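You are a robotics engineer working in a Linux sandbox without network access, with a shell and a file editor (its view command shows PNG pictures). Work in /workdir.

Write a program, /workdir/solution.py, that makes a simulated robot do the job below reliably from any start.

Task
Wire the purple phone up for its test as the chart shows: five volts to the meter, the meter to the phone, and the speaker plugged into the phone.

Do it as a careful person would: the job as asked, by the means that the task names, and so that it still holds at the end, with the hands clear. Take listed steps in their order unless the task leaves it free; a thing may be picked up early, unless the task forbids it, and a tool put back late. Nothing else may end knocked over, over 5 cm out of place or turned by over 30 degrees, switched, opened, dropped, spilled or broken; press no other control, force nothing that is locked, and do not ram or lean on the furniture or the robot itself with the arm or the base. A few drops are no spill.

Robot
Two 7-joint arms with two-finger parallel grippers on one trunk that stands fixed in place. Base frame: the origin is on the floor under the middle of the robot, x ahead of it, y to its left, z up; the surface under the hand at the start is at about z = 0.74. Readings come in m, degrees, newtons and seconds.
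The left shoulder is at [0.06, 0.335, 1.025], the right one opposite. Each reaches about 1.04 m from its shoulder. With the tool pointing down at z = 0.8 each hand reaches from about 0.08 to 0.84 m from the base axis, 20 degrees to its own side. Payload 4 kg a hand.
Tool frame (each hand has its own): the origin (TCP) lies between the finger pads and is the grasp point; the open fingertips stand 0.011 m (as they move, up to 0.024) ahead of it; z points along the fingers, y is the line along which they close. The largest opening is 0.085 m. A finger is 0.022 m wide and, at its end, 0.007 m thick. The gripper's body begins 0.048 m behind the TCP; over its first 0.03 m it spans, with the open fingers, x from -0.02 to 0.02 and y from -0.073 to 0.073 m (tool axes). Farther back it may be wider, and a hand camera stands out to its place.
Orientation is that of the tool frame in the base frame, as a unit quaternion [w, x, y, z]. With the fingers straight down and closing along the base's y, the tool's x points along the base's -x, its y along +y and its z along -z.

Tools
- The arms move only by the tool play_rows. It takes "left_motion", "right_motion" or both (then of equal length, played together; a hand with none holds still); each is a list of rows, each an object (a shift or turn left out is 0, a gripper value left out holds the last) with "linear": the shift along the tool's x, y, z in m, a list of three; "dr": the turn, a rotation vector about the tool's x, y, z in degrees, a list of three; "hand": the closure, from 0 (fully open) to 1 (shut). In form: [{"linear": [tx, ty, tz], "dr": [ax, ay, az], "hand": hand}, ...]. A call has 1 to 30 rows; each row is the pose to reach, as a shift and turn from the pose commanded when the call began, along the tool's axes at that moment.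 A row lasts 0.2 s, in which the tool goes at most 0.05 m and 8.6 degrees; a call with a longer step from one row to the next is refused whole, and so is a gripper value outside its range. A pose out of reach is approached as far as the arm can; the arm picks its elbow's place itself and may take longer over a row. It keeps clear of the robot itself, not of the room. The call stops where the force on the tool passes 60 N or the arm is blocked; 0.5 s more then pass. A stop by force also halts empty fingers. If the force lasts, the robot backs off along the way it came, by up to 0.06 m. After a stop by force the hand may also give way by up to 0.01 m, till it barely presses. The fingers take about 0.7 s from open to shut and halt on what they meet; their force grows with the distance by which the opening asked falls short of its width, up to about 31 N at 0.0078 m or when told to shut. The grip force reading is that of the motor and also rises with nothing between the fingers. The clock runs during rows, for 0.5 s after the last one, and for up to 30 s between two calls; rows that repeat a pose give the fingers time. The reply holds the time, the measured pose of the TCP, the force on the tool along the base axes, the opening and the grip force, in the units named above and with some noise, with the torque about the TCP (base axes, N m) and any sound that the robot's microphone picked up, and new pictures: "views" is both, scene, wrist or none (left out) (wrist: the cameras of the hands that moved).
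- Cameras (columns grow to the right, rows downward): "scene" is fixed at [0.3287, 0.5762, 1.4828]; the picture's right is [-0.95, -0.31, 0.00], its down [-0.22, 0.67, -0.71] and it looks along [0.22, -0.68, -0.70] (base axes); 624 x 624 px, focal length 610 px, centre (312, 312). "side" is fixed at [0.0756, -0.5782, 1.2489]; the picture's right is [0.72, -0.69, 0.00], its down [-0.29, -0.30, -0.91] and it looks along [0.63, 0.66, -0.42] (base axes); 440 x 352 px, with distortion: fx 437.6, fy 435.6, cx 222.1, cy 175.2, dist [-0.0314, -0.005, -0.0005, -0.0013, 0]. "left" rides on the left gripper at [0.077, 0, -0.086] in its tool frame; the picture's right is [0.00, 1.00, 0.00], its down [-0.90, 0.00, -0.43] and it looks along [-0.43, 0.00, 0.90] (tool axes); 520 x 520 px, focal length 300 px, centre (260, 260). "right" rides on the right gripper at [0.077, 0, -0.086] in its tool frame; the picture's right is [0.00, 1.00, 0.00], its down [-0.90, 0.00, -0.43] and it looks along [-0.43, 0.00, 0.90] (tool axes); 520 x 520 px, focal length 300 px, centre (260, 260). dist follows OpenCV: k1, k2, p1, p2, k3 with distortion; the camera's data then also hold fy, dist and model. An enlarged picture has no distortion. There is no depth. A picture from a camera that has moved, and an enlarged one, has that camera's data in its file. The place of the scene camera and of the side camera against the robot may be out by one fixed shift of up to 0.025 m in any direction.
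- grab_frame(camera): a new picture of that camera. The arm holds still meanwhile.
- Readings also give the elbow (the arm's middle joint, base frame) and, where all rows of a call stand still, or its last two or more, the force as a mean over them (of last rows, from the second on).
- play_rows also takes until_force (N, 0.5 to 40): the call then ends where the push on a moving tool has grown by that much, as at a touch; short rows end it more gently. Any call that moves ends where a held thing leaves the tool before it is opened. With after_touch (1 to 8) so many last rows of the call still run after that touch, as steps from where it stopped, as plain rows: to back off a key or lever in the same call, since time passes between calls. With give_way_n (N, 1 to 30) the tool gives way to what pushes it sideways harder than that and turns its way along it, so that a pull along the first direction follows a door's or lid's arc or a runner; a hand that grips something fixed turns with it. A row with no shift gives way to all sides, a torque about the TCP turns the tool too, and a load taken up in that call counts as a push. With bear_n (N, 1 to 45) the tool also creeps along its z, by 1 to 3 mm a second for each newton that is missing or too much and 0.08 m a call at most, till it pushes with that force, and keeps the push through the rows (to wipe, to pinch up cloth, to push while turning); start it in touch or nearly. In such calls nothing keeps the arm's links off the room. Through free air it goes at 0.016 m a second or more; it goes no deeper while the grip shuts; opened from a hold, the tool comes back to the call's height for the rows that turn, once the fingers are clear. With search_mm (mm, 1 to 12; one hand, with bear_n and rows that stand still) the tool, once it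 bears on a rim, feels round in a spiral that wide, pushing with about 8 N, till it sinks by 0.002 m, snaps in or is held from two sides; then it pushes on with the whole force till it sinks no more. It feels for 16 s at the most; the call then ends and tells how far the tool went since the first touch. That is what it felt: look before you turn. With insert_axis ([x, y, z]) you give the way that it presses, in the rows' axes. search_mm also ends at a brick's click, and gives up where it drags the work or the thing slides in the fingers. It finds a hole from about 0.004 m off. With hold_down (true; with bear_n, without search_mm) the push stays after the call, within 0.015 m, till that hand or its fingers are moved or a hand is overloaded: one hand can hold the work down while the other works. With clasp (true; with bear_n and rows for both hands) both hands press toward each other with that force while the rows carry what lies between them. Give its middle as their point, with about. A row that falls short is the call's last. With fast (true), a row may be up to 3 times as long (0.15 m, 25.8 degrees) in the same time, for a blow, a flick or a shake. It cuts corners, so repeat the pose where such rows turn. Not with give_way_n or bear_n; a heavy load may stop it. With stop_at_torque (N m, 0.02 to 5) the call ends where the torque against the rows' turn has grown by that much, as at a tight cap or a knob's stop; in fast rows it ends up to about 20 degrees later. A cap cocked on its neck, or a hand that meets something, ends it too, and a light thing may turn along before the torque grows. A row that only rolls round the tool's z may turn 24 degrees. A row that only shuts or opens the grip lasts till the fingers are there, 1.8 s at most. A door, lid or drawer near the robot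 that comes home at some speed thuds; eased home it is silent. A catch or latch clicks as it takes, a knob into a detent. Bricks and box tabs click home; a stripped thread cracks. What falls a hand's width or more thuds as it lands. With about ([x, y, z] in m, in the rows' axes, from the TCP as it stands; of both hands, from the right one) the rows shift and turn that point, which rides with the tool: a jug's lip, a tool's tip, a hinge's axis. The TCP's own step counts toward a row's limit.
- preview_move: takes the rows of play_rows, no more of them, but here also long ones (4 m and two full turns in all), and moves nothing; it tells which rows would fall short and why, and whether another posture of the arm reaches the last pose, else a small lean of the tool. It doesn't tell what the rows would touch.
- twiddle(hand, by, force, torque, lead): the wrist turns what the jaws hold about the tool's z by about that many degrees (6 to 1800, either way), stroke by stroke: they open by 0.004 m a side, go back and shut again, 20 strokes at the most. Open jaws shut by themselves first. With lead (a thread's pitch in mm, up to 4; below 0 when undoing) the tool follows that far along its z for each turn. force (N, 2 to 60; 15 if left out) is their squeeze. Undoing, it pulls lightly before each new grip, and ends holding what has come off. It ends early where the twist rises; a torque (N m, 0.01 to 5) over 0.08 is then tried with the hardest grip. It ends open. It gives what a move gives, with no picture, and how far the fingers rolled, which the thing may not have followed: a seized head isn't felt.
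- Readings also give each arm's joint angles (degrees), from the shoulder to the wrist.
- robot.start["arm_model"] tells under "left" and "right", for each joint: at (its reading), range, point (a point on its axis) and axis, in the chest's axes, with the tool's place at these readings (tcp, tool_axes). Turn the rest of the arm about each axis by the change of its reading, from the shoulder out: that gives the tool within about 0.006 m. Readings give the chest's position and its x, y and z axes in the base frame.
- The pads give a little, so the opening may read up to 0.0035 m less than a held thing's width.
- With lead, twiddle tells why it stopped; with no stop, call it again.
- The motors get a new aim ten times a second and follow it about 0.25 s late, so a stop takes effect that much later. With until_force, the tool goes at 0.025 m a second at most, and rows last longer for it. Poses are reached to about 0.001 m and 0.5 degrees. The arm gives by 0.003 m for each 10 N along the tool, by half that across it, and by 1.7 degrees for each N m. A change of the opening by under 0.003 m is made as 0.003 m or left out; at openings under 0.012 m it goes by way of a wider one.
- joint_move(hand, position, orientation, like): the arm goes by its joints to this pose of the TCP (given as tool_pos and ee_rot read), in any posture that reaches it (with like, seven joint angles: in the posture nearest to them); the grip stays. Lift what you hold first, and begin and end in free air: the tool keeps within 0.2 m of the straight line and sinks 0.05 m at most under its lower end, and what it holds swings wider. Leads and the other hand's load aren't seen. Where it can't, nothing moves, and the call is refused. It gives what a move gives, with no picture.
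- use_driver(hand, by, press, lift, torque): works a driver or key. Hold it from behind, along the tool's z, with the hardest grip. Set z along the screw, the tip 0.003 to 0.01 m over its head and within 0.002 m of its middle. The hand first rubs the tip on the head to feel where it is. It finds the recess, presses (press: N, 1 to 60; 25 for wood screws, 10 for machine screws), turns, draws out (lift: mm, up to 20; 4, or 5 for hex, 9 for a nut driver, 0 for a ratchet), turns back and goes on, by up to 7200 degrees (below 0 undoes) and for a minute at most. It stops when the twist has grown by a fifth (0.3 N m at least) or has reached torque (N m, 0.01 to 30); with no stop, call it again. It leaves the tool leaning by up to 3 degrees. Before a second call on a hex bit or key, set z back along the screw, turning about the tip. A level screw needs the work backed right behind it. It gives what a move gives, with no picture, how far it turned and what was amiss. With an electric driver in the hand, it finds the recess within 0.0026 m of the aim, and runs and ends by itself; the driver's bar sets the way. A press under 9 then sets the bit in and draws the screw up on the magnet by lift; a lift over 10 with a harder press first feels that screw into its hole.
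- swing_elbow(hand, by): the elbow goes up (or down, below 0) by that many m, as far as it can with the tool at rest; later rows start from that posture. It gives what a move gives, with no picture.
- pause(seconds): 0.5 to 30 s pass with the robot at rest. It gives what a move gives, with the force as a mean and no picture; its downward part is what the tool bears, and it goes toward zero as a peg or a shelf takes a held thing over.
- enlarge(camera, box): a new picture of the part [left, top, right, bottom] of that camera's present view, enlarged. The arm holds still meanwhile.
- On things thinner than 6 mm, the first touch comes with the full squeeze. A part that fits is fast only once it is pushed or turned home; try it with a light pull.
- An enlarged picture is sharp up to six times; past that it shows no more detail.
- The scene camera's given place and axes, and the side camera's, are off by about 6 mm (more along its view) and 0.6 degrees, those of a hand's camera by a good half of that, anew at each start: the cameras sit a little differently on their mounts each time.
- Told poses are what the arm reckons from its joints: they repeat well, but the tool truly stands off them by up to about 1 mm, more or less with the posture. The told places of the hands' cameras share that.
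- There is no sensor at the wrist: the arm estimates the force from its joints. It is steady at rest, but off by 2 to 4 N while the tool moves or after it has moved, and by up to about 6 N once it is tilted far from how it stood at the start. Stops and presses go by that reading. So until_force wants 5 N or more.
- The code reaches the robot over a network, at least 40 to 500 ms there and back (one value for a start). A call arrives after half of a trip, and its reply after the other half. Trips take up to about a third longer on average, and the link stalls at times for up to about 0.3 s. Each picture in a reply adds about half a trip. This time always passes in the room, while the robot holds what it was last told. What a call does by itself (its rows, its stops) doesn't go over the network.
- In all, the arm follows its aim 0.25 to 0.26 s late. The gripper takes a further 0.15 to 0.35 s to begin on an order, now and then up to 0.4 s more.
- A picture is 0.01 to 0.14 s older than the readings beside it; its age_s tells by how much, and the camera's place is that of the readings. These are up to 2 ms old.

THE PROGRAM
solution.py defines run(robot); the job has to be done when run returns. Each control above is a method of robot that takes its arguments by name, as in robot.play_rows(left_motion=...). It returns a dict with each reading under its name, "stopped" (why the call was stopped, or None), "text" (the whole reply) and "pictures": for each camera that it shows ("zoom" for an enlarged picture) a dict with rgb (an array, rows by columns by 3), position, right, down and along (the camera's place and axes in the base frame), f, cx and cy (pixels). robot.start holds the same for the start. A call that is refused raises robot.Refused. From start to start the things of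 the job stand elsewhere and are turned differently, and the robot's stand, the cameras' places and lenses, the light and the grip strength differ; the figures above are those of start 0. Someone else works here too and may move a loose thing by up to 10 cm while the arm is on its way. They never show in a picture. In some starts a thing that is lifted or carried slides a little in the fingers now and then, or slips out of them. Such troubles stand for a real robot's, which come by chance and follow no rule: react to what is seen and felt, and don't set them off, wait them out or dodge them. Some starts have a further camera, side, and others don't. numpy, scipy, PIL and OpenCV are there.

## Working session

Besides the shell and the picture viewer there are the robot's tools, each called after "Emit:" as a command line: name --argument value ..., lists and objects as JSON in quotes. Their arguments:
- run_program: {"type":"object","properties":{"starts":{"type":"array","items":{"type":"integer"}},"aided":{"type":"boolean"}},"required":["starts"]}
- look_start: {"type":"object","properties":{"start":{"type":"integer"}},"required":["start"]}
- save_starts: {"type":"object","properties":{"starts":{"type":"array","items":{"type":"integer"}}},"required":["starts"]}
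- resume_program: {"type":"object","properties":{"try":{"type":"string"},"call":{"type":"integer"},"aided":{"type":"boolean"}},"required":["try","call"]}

Start 0 reads:
time_s: 0.0
left_tool_pos: [0.4052, 0.2175, 1.1042]
left_ee_rot: [0.0, 0.0, 1.0, 0.0]
left_wrist_force: [0.0, 0.0, 0.0]
left_ft_torque: [0.0, 0.0, 0.0]
left_gripper_width: 0.0852
left_gripper_force: 0.0
left_joint angles: [-0.4, 7.9, -21.4, 87.9, 2.9, 84.8, 159.0]
left_elbow: [0.1149, 0.336, 1.4421]
right_tool_pos: [0.4501, -0.0931, 1.0325]
right_ee_rot: [0.001, 0.0, 1.0, 0.0]
right_wrist_force: [0.0, 0.0, 0.0]
right_ft_torque: [0.0, 0.0, 0.0]
right_gripper_width: 0.0852
right_gripper_force: 0.1
right_joint angles: [11.9, 23.8, -29.1, 82.1, 11.7, 77.0, 138.4]
right_elbow: [0.225, -0.3018, 1.411]
chest position: [-0.0001, 0.0, 1.0247]
chest axes: [[1.0, -0.0004, 0.0], [0.0004, 1.0, 0.0], [0.0, 0.0, 1.0]]
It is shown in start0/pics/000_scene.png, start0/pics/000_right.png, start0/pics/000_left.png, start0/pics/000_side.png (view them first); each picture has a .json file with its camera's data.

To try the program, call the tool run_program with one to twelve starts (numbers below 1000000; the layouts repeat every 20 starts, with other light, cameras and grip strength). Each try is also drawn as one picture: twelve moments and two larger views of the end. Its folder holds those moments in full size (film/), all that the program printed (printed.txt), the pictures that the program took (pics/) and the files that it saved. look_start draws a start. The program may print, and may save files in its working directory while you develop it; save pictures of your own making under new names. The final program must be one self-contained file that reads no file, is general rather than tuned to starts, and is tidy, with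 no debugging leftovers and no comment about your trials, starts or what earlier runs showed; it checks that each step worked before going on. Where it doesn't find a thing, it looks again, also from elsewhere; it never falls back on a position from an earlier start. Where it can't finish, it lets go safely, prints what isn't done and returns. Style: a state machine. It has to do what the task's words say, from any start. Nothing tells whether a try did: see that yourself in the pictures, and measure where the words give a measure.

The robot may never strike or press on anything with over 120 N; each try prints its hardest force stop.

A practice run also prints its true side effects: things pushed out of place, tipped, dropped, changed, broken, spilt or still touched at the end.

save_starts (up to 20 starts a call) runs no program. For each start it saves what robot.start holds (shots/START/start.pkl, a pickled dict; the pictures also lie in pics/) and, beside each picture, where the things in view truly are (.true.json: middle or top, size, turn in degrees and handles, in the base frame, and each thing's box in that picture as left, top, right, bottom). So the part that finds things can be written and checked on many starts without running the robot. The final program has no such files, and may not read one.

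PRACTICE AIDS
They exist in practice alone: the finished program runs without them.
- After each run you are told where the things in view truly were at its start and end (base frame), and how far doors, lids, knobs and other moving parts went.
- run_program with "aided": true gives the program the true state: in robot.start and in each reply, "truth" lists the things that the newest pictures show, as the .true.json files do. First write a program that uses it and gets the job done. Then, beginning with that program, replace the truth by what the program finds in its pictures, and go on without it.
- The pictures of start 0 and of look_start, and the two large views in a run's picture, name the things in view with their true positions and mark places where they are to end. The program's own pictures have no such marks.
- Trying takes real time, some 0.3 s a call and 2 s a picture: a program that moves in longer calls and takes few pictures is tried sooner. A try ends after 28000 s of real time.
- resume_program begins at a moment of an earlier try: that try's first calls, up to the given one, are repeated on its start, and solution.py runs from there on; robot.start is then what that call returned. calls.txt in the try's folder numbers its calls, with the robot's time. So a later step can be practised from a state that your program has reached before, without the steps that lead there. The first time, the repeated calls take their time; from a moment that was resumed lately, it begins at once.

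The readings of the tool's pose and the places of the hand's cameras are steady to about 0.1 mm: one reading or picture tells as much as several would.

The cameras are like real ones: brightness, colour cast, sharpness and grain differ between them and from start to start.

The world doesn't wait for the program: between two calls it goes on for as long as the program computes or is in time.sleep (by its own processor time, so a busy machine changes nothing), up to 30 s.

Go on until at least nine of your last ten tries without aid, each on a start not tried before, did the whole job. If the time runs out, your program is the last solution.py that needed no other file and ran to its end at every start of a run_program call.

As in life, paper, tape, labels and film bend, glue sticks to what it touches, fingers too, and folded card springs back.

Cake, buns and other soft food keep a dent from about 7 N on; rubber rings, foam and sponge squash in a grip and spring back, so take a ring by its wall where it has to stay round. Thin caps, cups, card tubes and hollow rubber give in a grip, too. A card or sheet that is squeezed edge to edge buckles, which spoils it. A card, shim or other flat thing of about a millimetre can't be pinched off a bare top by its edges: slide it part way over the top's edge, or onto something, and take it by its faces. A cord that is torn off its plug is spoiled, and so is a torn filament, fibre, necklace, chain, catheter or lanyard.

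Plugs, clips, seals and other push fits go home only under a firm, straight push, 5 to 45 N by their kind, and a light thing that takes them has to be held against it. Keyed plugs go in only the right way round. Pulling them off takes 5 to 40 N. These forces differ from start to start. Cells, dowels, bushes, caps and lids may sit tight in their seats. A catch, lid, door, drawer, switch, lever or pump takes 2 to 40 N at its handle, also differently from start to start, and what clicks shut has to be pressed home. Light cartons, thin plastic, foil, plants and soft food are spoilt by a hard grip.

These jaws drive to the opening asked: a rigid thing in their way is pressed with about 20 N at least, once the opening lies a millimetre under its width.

```bash
cd /workdir; ls -laR . | head -50; cat start0/pics/*.json; nproc; free -g; python3 --version; pip list 2>/dev/null
```

```text
.:
total 16
drwxr-xr-x  4 agent agent 4096 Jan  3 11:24 .
drwxr-xr-x 22 root  root  4096 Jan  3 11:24 ..
drwxr-xr-x  2 agent agent 4096 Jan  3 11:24 pics
drwxr-xr-x  3 agent agent 4096 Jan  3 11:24 start0

./pics:
total 8
drwxr-xr-x 2 agent agent 4096 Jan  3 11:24 .
drwxr-xr-x 4 agent agent 4096 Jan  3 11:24 ..

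./start0:
total 12
drwxr-xr-x 3 agent agent 4096 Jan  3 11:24 .
drwxr-xr-x 4 agent agent 4096 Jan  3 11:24 ..
drwxr-xr-x 2 agent agent 4096 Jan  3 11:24 pics

./start0/pics:
total 1468
drwxr-xr-x 2 agent agent   4096 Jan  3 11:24 .
drwxr-xr-x 3 agent agent   4096 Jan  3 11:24 ..
-rw-r--r-- 1 agent agent    196 Jan  1  1970 000_left.json
-rw-r--r-- 1 agent agent 338745 Jan  1  1970 000_left.png
-rw-r--r-- 1 agent agent    198 Jan  1  1970 000_right.json
-rw-r--r-- 1 agent agent 397414 Jan  1  1970 000_right.png
-rw-r--r-- 1 agent agent    199 Jan  1  1970 000_scene.json
-rw-r--r-- 1 agent agent 505499 Jan  1  1970 000_scene.png
-rw-r--r-- 1 agent agent    279 Jan  1  1970 000_side.json
-rw-r--r-- 1 agent agent 227433 Jan  1  1970 000_side.png
{"position": [0.3275, 0.2166, 1.1918], "right": [0.0007, 1.0, -0.0007], "down": [0.9027, -0.0004, 0.4302], "along": [0.4302, -0.001, -0.9027], "f": 300.0, "cx": 260.0, "cy": 260.0, "age_s": 0.048}{"position": [0.3734, -0.0935, 1.1182], "right": [0.0008, 1.0, -0.0007], "down": [0.9022, -0.0004, 0.4313], "along": [0.4313, -0.0009, -0.9022], "f": 300.0, "cx": 260.0, "cy": 260.0, "age_s": 0.033}{"position": [0.3287, 0.5762, 1.4828], "right": [-0.9497, -0.3131, 0.0], "down": [-0.2199, 0.6672, -0.7117], "along": [0.2228, -0.6759, -0.7025], "f": 609.6, "cx": 312.0, "cy": 312.0, "age_s": 0.048}{"position": [0.0756, -0.5782, 1.2489], "right": [0.7226, -0.6912, 0.0], "down": [-0.2914, -0.3047, -0.9068], "along": [0.6268, 0.6553, -0.4216], "f": 437.6, "cx": 222.1, "cy": 175.2, "fy": 435.6, "dist": [-0.0314, -0.005, -0.0005, -0.0013, 0], "model": "radial", "age_s": 0.072}2
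               total        used        free      shared  buff/cache   available
Mem:               3           0           3           0           0           3
Swap:              0           0           0
Python 3.13.15
```

View /workdir/start0/pics/000_scene.png

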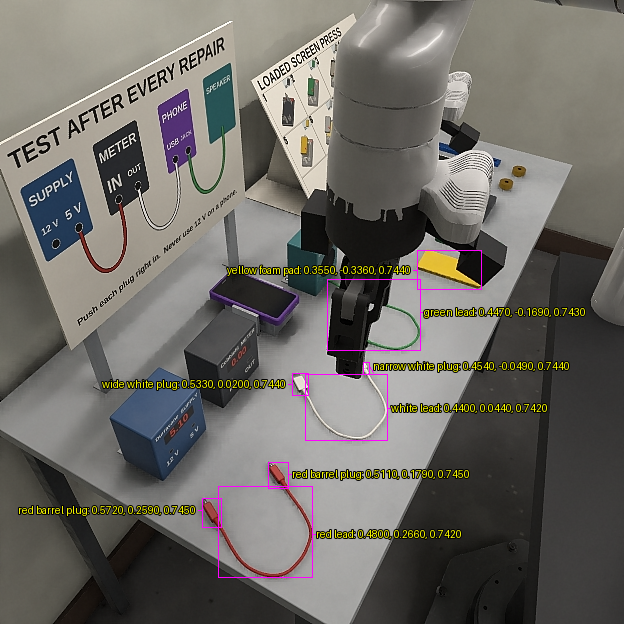

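View /workdir/start0/pics/000_right.png

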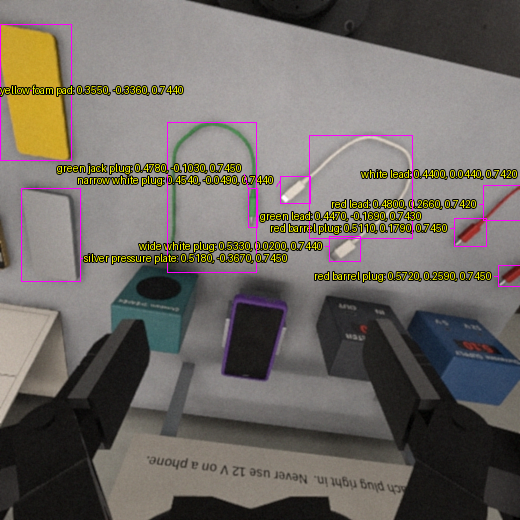

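View /workdir/start0/pics/000_left.png

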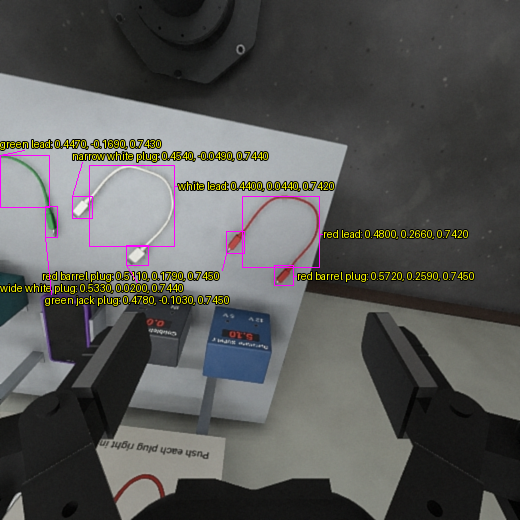

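View /workdir/start0/pics/000_side.png

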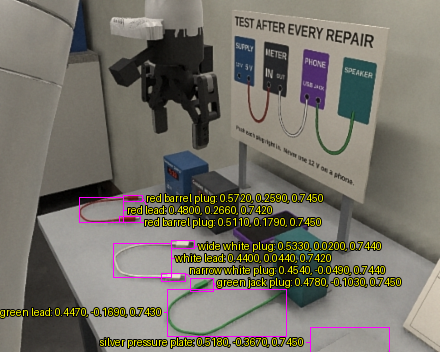

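Emit:
save_starts --starts '[0,1,2,3,4,5,6,7,8,9,10,11,12,13,14,15,16,17,18,19]'

```text
shots/0: start.pkl, pics/000_scene.true.json, pics/000_right.true.json, pics/000_left.true.json, pics/000_side.true.json
shots/1: start.pkl, pics/000_scene.true.json, pics/000_right.true.json, pics/000_left.true.json, pics/000_side.true.json
shots/2: start.pkl, pics/000_scene.true.json, pics/000_right.true.json, pics/000_left.true.json, pics/000_side.true.json
shots/3: start.pkl, pics/000_scene.true.json, pics/000_right.true.json, pics/000_left.true.json, pics/000_side.true.json
shots/4: start.pkl, pics/000_scene.true.json, pics/000_right.true.json, pics/000_left.true.json, pics/000_side.true.json
shots/5: start.pkl, pics/000_scene.true.json, pics/000_right.true.json, pics/000_left.true.json, pics/000_side.true.json
shots/6: start.pkl, pics/000_scene.true.json, pics/000_right.true.json, pics/000_left.true.json, pics/000_side.true.json
shots/7: start.pkl, pics/000_scene.true.json, pics/000_right.true.json, pics/000_left.true.json, pics/000_side.true.json
shots/8: start.pkl, pics/000_scene.true.json, pics/000_right.true.json, pics/000_left.true.json, pics/000_side.true.json
shots/9: start.pkl, pics/000_scene.true.json, pics/000_right.true.json, pics/000_left.true.json, pics/000_side.true.json
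shots/10: start.pkl, pics/000_scene.true.json, pics/000_right.true.json, pics/000_left.true.json, pics/000_side.true.json
shots/11: start.pkl, pics/000_scene.true.json, pics/000_right.true.json, pics/000_left.true.json, pics/000_side.true.json
shots/12: start.pkl, pics/000_scene.true.json, pics/000_right.true.json, pics/000_left.true.json, pics/000_side.true.json
shots/13: start.pkl, pics/000_scene.true.json, pics/000_right.true.json, pics/000_left.true.json, pics/000_side.true.json
shots/14: start.pkl, pics/000_scene.true.json, pics/000_right.true.json, pics/000_left.true.json, pics/000_side.true.json
shots/15: start.pkl, pics/000_scene.true.json, pics/000_right.true.json, pics/000_left.true.json, pics/000_side.true.json
shots/16: start.pkl, pics/000_scene.true.json, pics/000_right.true.json, pics/000_left.true.json, pics/000_side.true.json
shots/17: start.pkl, pics/000_scene.true.json, pics/000_right.true.json, pics/000_left.true.json, pics/000_side.true.json
shots/18: start.pkl, pics/000_scene.true.json, pics/000_right.true.json, pics/000_left.true.json, pics/000_side.true.json
shots/19: start.pkl, pics/000_scene.true.json, pics/000_right.true.json, pics/000_left.true.json, pics/000_side.true.json
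```

```bash
cd /workdir; python3 -c "
import numpy, scipy, PIL, cv2; print(numpy.__version__, scipy.__version__, PIL.__version__, cv2.__version__)
"; python3 -c "import matplotlib" ; python3 -c "import sklearn"; python3 -c "import torch"; python3 -c "import mujoco"; which gcc g++; fc-list | head
```

```text
2.3.5 1.16.1 12.3.0 4.12.0Traceback (most recent call last):
  File "<string>", line 1, in <module>
    import matplotlib
ModuleNotFoundError: No module named 'matplotlib'
Traceback (most recent call last):
  File "<string>", line 1, in <module>
    import sklearn
ModuleNotFoundError: No module named 'sklearn'
Traceback (most recent call last):
  File "<string>", line 1, in <module>
    import torch
ModuleNotFoundError: No module named 'torch'
which: no gcc in (/usr/local/sbin:/usr/local/bin:/usr/sbin:/usr/bin:/sbin:/bin)
which: no g++ in (/usr/local/sbin:/usr/local/bin:/usr/sbin:/usr/bin:/sbin:/bin)
bash: fc-list: command not found
```

```bash
cd /workdir; ls -R shots/0; cat shots/0/pics/000_scene.true.json; echo; cat shots/0/pics/000_right.true.json; python3 -c "
import pickle
s=pickle.load(open('shots/0/start.pkl','rb'))
for k,v in s.items():
    if k=='pictures':
        for c,p in v.items(): print(c,{a:(b.shape if a=='rgb' else b) for a,b in p.items()})
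    else: print(k,repr(v))
"
```

```text
shots/0:
pics
start.pkl

shots/0/pics:
000_left.json
000_left.png
000_left.true.json
000_right.json
000_right.png
000_right.true.json
000_scene.json
000_scene.png
000_scene.true.json
000_side.json
000_side.png
000_side.true.json
{"time_s": 0.0, "things": [{"name": "red lead", "centre": [0.48, 0.266, 0.742], "corners": [[0.44, 0.246, 0.742], [0.495, 0.192, 0.745], [0.555, 0.271, 0.745], [0.475, 0.309, 0.742]], "top_z": 0.745, "box": [218, 486, 312, 577]}, {"name": "red barrel plug", "centre": [0.572, 0.259, 0.745], "size": [0.011, 0.011, 0.046], "yaw": -128.0, "tilt": 90, "foot_top_z": [0.74, 0.751], "box": [202, 498, 221, 527]}, {"name": "red barrel plug", "centre": [0.511, 0.179, 0.745], "size": [0.011, 0.011, 0.046], "yaw": -128.0, "tilt": 90, "foot_top_z": [0.74, 0.751], "box": [268, 462, 288, 488]}, {"name": "white lead", "centre": [0.44, 0.044, 0.742], "corners": [[0.396, 0.032, 0.742], [0.441, -0.035, 0.744], [0.519, 0.036, 0.744], [0.442, 0.088, 0.742]], "top_z": 0.744, "box": [305, 374, 387, 440]}, {"name": "wide white plug", "centre": [0.533, 0.02, 0.744], "size": [0.016, 0.009, 0.045], "yaw": -138.0, "tilt": 90, "foot_top_z": [0.74, 0.749], "box": [292, 373, 308, 395]}, {"name": "narrow white plug", "centre": [0.454, -0.049, 0.744], "size": [0.012, 0.008, 0.042], "yaw": -138.0, "tilt": 90, "foot_top_z": [0.74, 0.748], "box": [363, 362, 369, 374]}, {"name": "green lead", "centre": [0.447, -0.169, 0.743], "corners": [[0.381, -0.146, 0.742], [0.565, -0.218, 0.752], [0.565, -0.218, 0.752], [0.436, -0.1, 0.743]], "top_z": 0.752, "box": [327, 279, 420, 350]}, {"name": "green jack plug", "centre": [0.478, -0.103, 0.745], "size": [0.01, 0.01, 0.05], "yaw": -94.0, "tilt": 90, "foot_top_z": [0.74, 0.749]}, {"name": "yellow foam pad",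 "centre": [0.355, -0.336, 0.744], "size": [0.058, 0.123, 0.008], "yaw": -99.0, "tilt": 0, "foot_top_z": [0.74, 0.748], "box": [417, 250, 481, 289]}, {"name": "silver pressure plate", "centre": [0.518, -0.367, 0.745], "size": [0.058, 0.123, 0.01], "yaw": -101.0, "tilt": 0, "foot_top_z": [0.74, 0.75]}]}
{"time_s": 0.0, "things": [{"name": "red lead", "centre": [0.48, 0.266, 0.742], "corners": [[0.44, 0.246, 0.742], [0.495, 0.192, 0.745], [0.555, 0.271, 0.745], [0.475, 0.309, 0.742]], "top_z": 0.745, "box": [483, 185, 520, 220]}, {"name": "red barrel plug", "centre": [0.572, 0.259, 0.745], "size": [0.011, 0.011, 0.046], "yaw": -128.0, "tilt": 90, "foot_top_z": [0.74, 0.751], "box": [498, 265, 520, 286]}, {"name": "red barrel plug", "centre": [0.511, 0.179, 0.745], "size": [0.011, 0.011, 0.046], "yaw": -128.0, "tilt": 90, "foot_top_z": [0.74, 0.751], "box": [454, 218, 486, 246]}, {"name": "white lead", "centre": [0.44, 0.044, 0.742], "corners": [[0.396, 0.032, 0.742], [0.441, -0.035, 0.744], [0.519, 0.036, 0.744], [0.442, 0.088, 0.742]], "top_z": 0.744, "box": [309, 135, 412, 238]}, {"name": "wide white plug", "centre": [0.533, 0.02, 0.744], "size": [0.016, 0.009, 0.045], "yaw": -138.0, "tilt": 90, "foot_top_z": [0.74, 0.749], "box": [329, 236, 360, 261]}, {"name": "narrow white plug", "centre": [0.454, -0.049, 0.744], "size": [0.012, 0.008, 0.042], "yaw": -138.0, "tilt": 90, "foot_top_z": [0.74, 0.748], "box": [280, 176, 310, 203]}, {"name": "green lead", "centre": [0.447, -0.169, 0.743], "corners": [[0.381, -0.146, 0.742], [0.565, -0.218, 0.752], [0.565, -0.218, 0.752], [0.436, -0.1, 0.743]], "top_z": 0.752, "box": [167, 122, 256, 272]}, {"name": "green jack plug", "centre": [0.478, -0.103, 0.745], "size": [0.01, 0.01, 0.05], "yaw": -94.0, "tilt": 90, "foot_top_z": [0.74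, 0.749], "box": [248, 188, 257, 227]}, {"name": "yellow foam pad", "centre": [0.355, -0.336, 0.744], "size": [0.058, 0.123, 0.008], "yaw": -99.0, "tilt": 0, "foot_top_z": [0.74, 0.748], "box": [0, 24, 71, 160]}, {"name": "silver pressure plate", "centre": [0.518, -0.367, 0.745], "size": [0.058, 0.123, 0.01], "yaw": -101.0, "tilt": 0, "foot_top_z": [0.74, 0.75], "box": [21, 188, 80, 281]}]}stopped None
text 'time_s: 0.0\nleft_tool_pos: [0.4052, 0.2175, 1.1042]\nleft_ee_rot: [0.0, 0.0, 1.0, 0.0]\nleft_wrist_force: [0.0, 0.0, 0.0]\nleft_ft_torque: [0.0, 0.0, 0.0]\nleft_gripper_width: 0.0852\nleft_gripper_force: 0.0\nleft_joint angles: [-0.4, 7.9, -21.4, 87.9, 2.9, 84.8, 159.0]\nleft_elbow: [0.1149, 0.336, 1.4421]\nright_tool_pos: [0.4501, -0.0931, 1.0325]\nright_ee_rot: [0.001, 0.0, 1.0, 0.0]\nright_wrist_force: [0.0, 0.0, 0.0]\nright_ft_torque: [0.0, 0.0, 0.0]\nright_gripper_width: 0.0852\nright_gripper_force: 0.1\nright_joint angles: [11.9, 23.8, -29.1, 82.1, 11.7, 77.0, 138.4]\nright_elbow: [0.225, -0.3018, 1.411]\nchest position: [-0.0001, 0.0, 1.0247]\nchest axes: [[1.0, -0.0004, 0.0], [0.0004, 1.0, 0.0], [0.0, 0.0, 1.0]]'
time_s 0.0
left_tool_pos [0.4052, 0.2175, 1.1042]
left_ee_rot [0.0, 0.0, 1.0, 0.0]
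left_wrist_force [0.0, 0.0, 0.0]
left_ft_torque [0.0, 0.0, 0.0]
left_gripper_width 0.0852
left_gripper_force 0.0
left_joint angles [-0.4, 7.9, -21.4, 87.9, 2.9, 84.8, 159.0]
left_elbow [0.1149, 0.336, 1.4421]
right_tool_pos [0.4501, -0.0931, 1.0325]
right_ee_rot [0.001, 0.0, 1.0, 0.0]
right_wrist_force [0.0, 0.0, 0.0]
right_ft_torque [0.0, 0.0, 0.0]
right_gripper_width 0.0852
right_gripper_force 0.1
right_joint angles [11.9, 23.8, -29.1, 82.1, 11.7, 77.0, 138.4]
right_elbow [0.225, -0.3018, 1.411]
chest position [-0.0001, 0.0, 1.0247]
chest axes [[1.0, -0.0004, 0.0], [0.0004, 1.0, 0.0], [0.0, 0.0, 1.0]]
scene {'position': array([0.3287, 0.5762, 1.4828]), 'right': array([-0.9497, -0.3131,  0.    ]), 'down': array([-0.2199,  0.6672, -0.7117]), 'along': array([ 0.2228, -0.6759, -0.7025]), 'f': 609.6, 'cx': 312.0, 'cy': 312.0, 'age_s': 0.048, 'rgb': (624, 624, 3)}
right {'position': array([ 0.3734, -0.0935,  1.1182]), 'right': array([ 8.e-04,  1.e+00, -7.e-04]), 'down': array([ 9.022e-01, -4.000e-04,  4.313e-01]), 'along': array([ 4.313e-01, -9.000e-04, -9.022e-01]), 'f': 300.0, 'cx': 260.0, 'cy': 260.0, 'age_s': 0.033, 'rgb': (520, 520, 3)}
left {'position': array([0.3275, 0.2166, 1.1918]), 'right': array([ 7.e-04,  1.e+00, -7.e-04]), 'down': array([ 9.027e-01, -4.000e-04,  4.302e-01]), 'along': array([ 0.4302, -0.001 , -0.9027]), 'f': 300.0, 'cx': 260.0, 'cy': 260.0, 'age_s': 0.048, 'rgb': (520, 520, 3)}
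side {'position': array([ 0.0756, -0.5782,  1.2489]), 'right': array([ 0.7226, -0.6912,  0.    ]), 'down': array([-0.2914, -0.3047, -0.9068]), 'along': array([ 0.6268,  0.6553, -0.4216]), 'f': 437.6, 'cx': 222.1, 'cy': 175.2, 'fy': 435.6, 'dist': array([-0.0314, -0.005 , -0.0005, -0.0013,  0.    ]), 'model': 'radial', 'age_s': 0.072, 'rgb': (352, 440, 3)}
arm_model {'left': {'at': [-0.44, 7.88, -21.4, 87.88, 2.88, 84.77, 158.98], 'range': [[-175.0, 175.0], [-126.0, 126.0], [-175.0, 175.0], [2.0, 145.0], [-175.0, 175.0], [-117.0, 117.0], [-175.0, 175.0]], 'point': [[0.06, 0.33, -0.1284], [0.06, 0.3354, 0.0], [0.0888, 0.342, 0.2084], [0.1153, 0.3362, 0.4171], [0.3068, 0.2558, 0.3985], [0.4052, 0.2177, 0.3888], [0.4052, 0.2176, 0.2214]], 'axis': [[0.0, 0.0, -1.0], [-0.0077, 1.0, 0.0], [0.1371, 0.0011, 0.9906], [0.3543, 0.9338, -0.05], [0.9295, -0.3575, -0.091], [0.359, 0.9333, 0.0001], [0.0002, 0.0, -1.0]], 'slides': [False, False, False, False, False, False, False], 'tcp': [0.4052, 0.2176, 0.0793], 'tool_axes': [[-1.0, 0.0002, -0.0002], [0.0002, 1.0, 0.0], [0.0002, 0.0, -1.0]]}, 'right': {'at': [11.93, 23.83, -29.14, 82.13, 11.7, 77.0, 138.38], 'range': [[-175.0, 175.0], [-126.0, 126.0], [-175.0, 175.0], [2.0, 145.0], [-175.0, 175.0], [-117.0, 117.0], [-175.0, 175.0]], 'point': [[0.06, -0.33, -0.1284], [0.0611, -0.3353, 0.0], [0.1456, -0.3239, 0.1924], [0.2248, -0.3015, 0.3862], [0.3728, -0.1618, 0.3407], [0.4499, -0.0931, 0.3169], [0.4499, -0.093, 0.1494]], 'axis': [[0.0, 0.0, 1.0], [-0.2067, 0.9784, 0.0], [-0.3952, -0.0835, -0.9148], [-0.6164, 0.7625, 0.1967], [-0.7288, -0.647, 0.2243], [-0.664, 0.7477, -0.0009], [-0.0011, 0.0002, 1.0]], 'slides': [False, False, False, False, False, False, False], 'tcp': [0.4501, -0.093, 0.0074], 'tool_axes': [[-1.0, 0.0003, -0.0011], [0.0003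, 1.0, -0.0002], [0.0011, -0.0002, -1.0]]}}
```

```bash
cd /workdir; mkdir -p v; python3 -c "
import pickle, numpy as np
from PIL import Image, ImageDraw
for g in range(4):
  ims=[]
  for i in range(g*5,g*5+5):
    s=pickle.load(open(f'shots/{i}/start.pkl','rb'))
    print(i, s['left_tool_pos'], s['right_tool_pos'], {c:(p['rgb'].shape, round(p['f'])) for c,p in s['pictures'].items()})
for g in range(4):
  W=Image.new('RGB',(624*3,624*2))
  for j,i in enumerate(range(g*6,min(20,g*6+6))):
    s=pickle.load(open(f'shots/{i}/start.pkl','rb'))
    im=Image.fromarray(s['pictures']['scene']['rgb']); ImageDraw.Draw(im).text((5,5),str(i),fill=(255,255,0))
    W.paste(im,((j%3)*624,(j//3)*624))
  W.save(f'v/scene{g}.png')
"
```

```text
0 [0.4052, 0.2175, 1.1042] [0.4501, -0.0931, 1.0325] {'scene': ((624, 624, 3), 610), 'right': ((520, 520, 3), 300), 'left': ((520, 520, 3), 300), 'side': ((352, 440, 3), 438)}
1 [0.4655, 0.2804, 1.0316] [0.441, -0.1314, 1.0996] {'scene': ((624, 624, 3), 653), 'right': ((520, 520, 3), 300), 'left': ((520, 520, 3), 300), 'side': ((352, 440, 3), 432)}
2 [0.4156, 0.1967, 1.0894] [0.4459, -0.1132, 1.063] {'scene': ((624, 624, 3), 598), 'right': ((520, 520, 3), 300), 'left': ((520, 520, 3), 300), 'side': ((352, 440, 3), 424)}
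3 [0.4108, 0.2071, 1.119] [0.443, -0.1238, 1.1051] {'scene': ((624, 624, 3), 857), 'right': ((520, 520, 3), 300), 'left': ((520, 520, 3), 300), 'side': ((352, 440, 3), 401)}
4 [0.496, 0.2222, 1.0233] [0.4605, -0.2881, 1.0408] {'scene': ((624, 624, 3), 611), 'right': ((520, 520, 3), 300), 'left': ((520, 520, 3), 300), 'side': ((352, 440, 3), 433)}
5 [0.3938, 0.2374, 1.1259] [0.4441, -0.1182, 1.1105] {'scene': ((624, 624, 3), 857), 'right': ((520, 520, 3), 300), 'left': ((520, 520, 3), 300), 'side': ((352, 440, 3), 433)}
6 [0.5621, 0.4313, 1.041] [0.4515, -0.0872, 1.0299] {'scene': ((624, 624, 3), 830), 'right': ((520, 520, 3), 300), 'left': ((520, 520, 3), 300), 'side': ((352, 440, 3), 435)}
7 [0.4997, 0.2139, 1.0621] [0.4823, -0.2504, 1.0561] {'scene': ((624, 624, 3), 846), 'right': ((520, 520, 3), 300), 'left': ((520, 520, 3), 300), 'side': ((352, 440, 3), 396)}
8 [0.4176, 0.1927, 1.07] [0.4498, -0.0966, 1.055] {'scene': ((624, 624, 3), 857), 'right': ((520, 520, 3), 300), 'left': ((520, 520, 3), 300), 'side': ((352, 440, 3), 406)}
9 [0.42, 0.1876, 1.1298] [0.4452, -0.1161, 1.0758] {'scene': ((624, 624, 3), 798), 'right': ((520, 520, 3), 300), 'left': ((520, 520, 3), 300), 'side': ((352, 440, 3), 395)}
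10 [0.4836, 0.248, 1.0735] [0.4421, -0.1256, 1.0435] {'scene': ((624, 624, 3), 857), 'right': ((520, 520, 3), 300), 'left': ((520, 520, 3), 300), 'side': ((352, 440, 3), 408)}
11 [0.4906, 0.2339, 1.0629] [0.4183, -0.1905, 1.0877] {'scene': ((624, 624, 3), 665), 'right': ((520, 520, 3), 300), 'left': ((520, 520, 3), 300), 'side': ((352, 440, 3), 399)}
12 [0.4324, 0.157, 1.0515] [0.4106, -0.2075, 1.1003] {'scene': ((624, 624, 3), 581), 'right': ((520, 520, 3), 300), 'left': ((520, 520, 3), 300), 'side': ((352, 440, 3), 400)}
13 [0.4754, 0.2639, 1.0916] [0.4438, -0.1201, 1.0831] {'scene': ((624, 624, 3), 818), 'right': ((520, 520, 3), 300), 'left': ((520, 520, 3), 300), 'side': ((352, 440, 3), 456)}
14 [0.4541, 0.299, 1.106] [0.4465, -0.1092, 1.1185] {'scene': ((624, 624, 3), 857), 'right': ((520, 520, 3), 300), 'left': ((520, 520, 3), 300), 'side': ((352, 440, 3), 448)}
15 [0.4833, 0.2492, 1.0383] [0.436, -0.1452, 1.1144] {'scene': ((624, 624, 3), 857), 'right': ((520, 520, 3), 300), 'left': ((520, 520, 3), 300), 'side': ((352, 440, 3), 412)}
16 [0.4278, 0.3356, 1.1237] [0.3742, -0.0411, 1.0845] {'scene': ((624, 624, 3), 857), 'right': ((520, 520, 3), 300), 'left': ((520, 520, 3), 300), 'side': ((352, 440, 3), 400)}
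17 [0.4965, 0.221, 1.0308] [0.4251, -0.174, 1.0639] {'scene': ((624, 624, 3), 797), 'right': ((520, 520, 3), 300), 'left': ((520, 520, 3), 300), 'side': ((352, 440, 3), 456)}
18 [0.4706, 0.2722, 1.049] [0.4398, -0.1343, 1.0826] {'scene': ((624, 624, 3), 857), 'right': ((520, 520, 3), 300), 'left': ((520, 520, 3), 300), 'side': ((352, 440, 3), 398)}
19 [0.4004, 0.2268, 1.1221] [0.4435, -0.1209, 1.0579] {'scene': ((624, 624, 3), 553), 'right': ((520, 520, 3), 300), 'left': ((520, 520, 3), 300), 'side': ((352, 440, 3), 456)}
```

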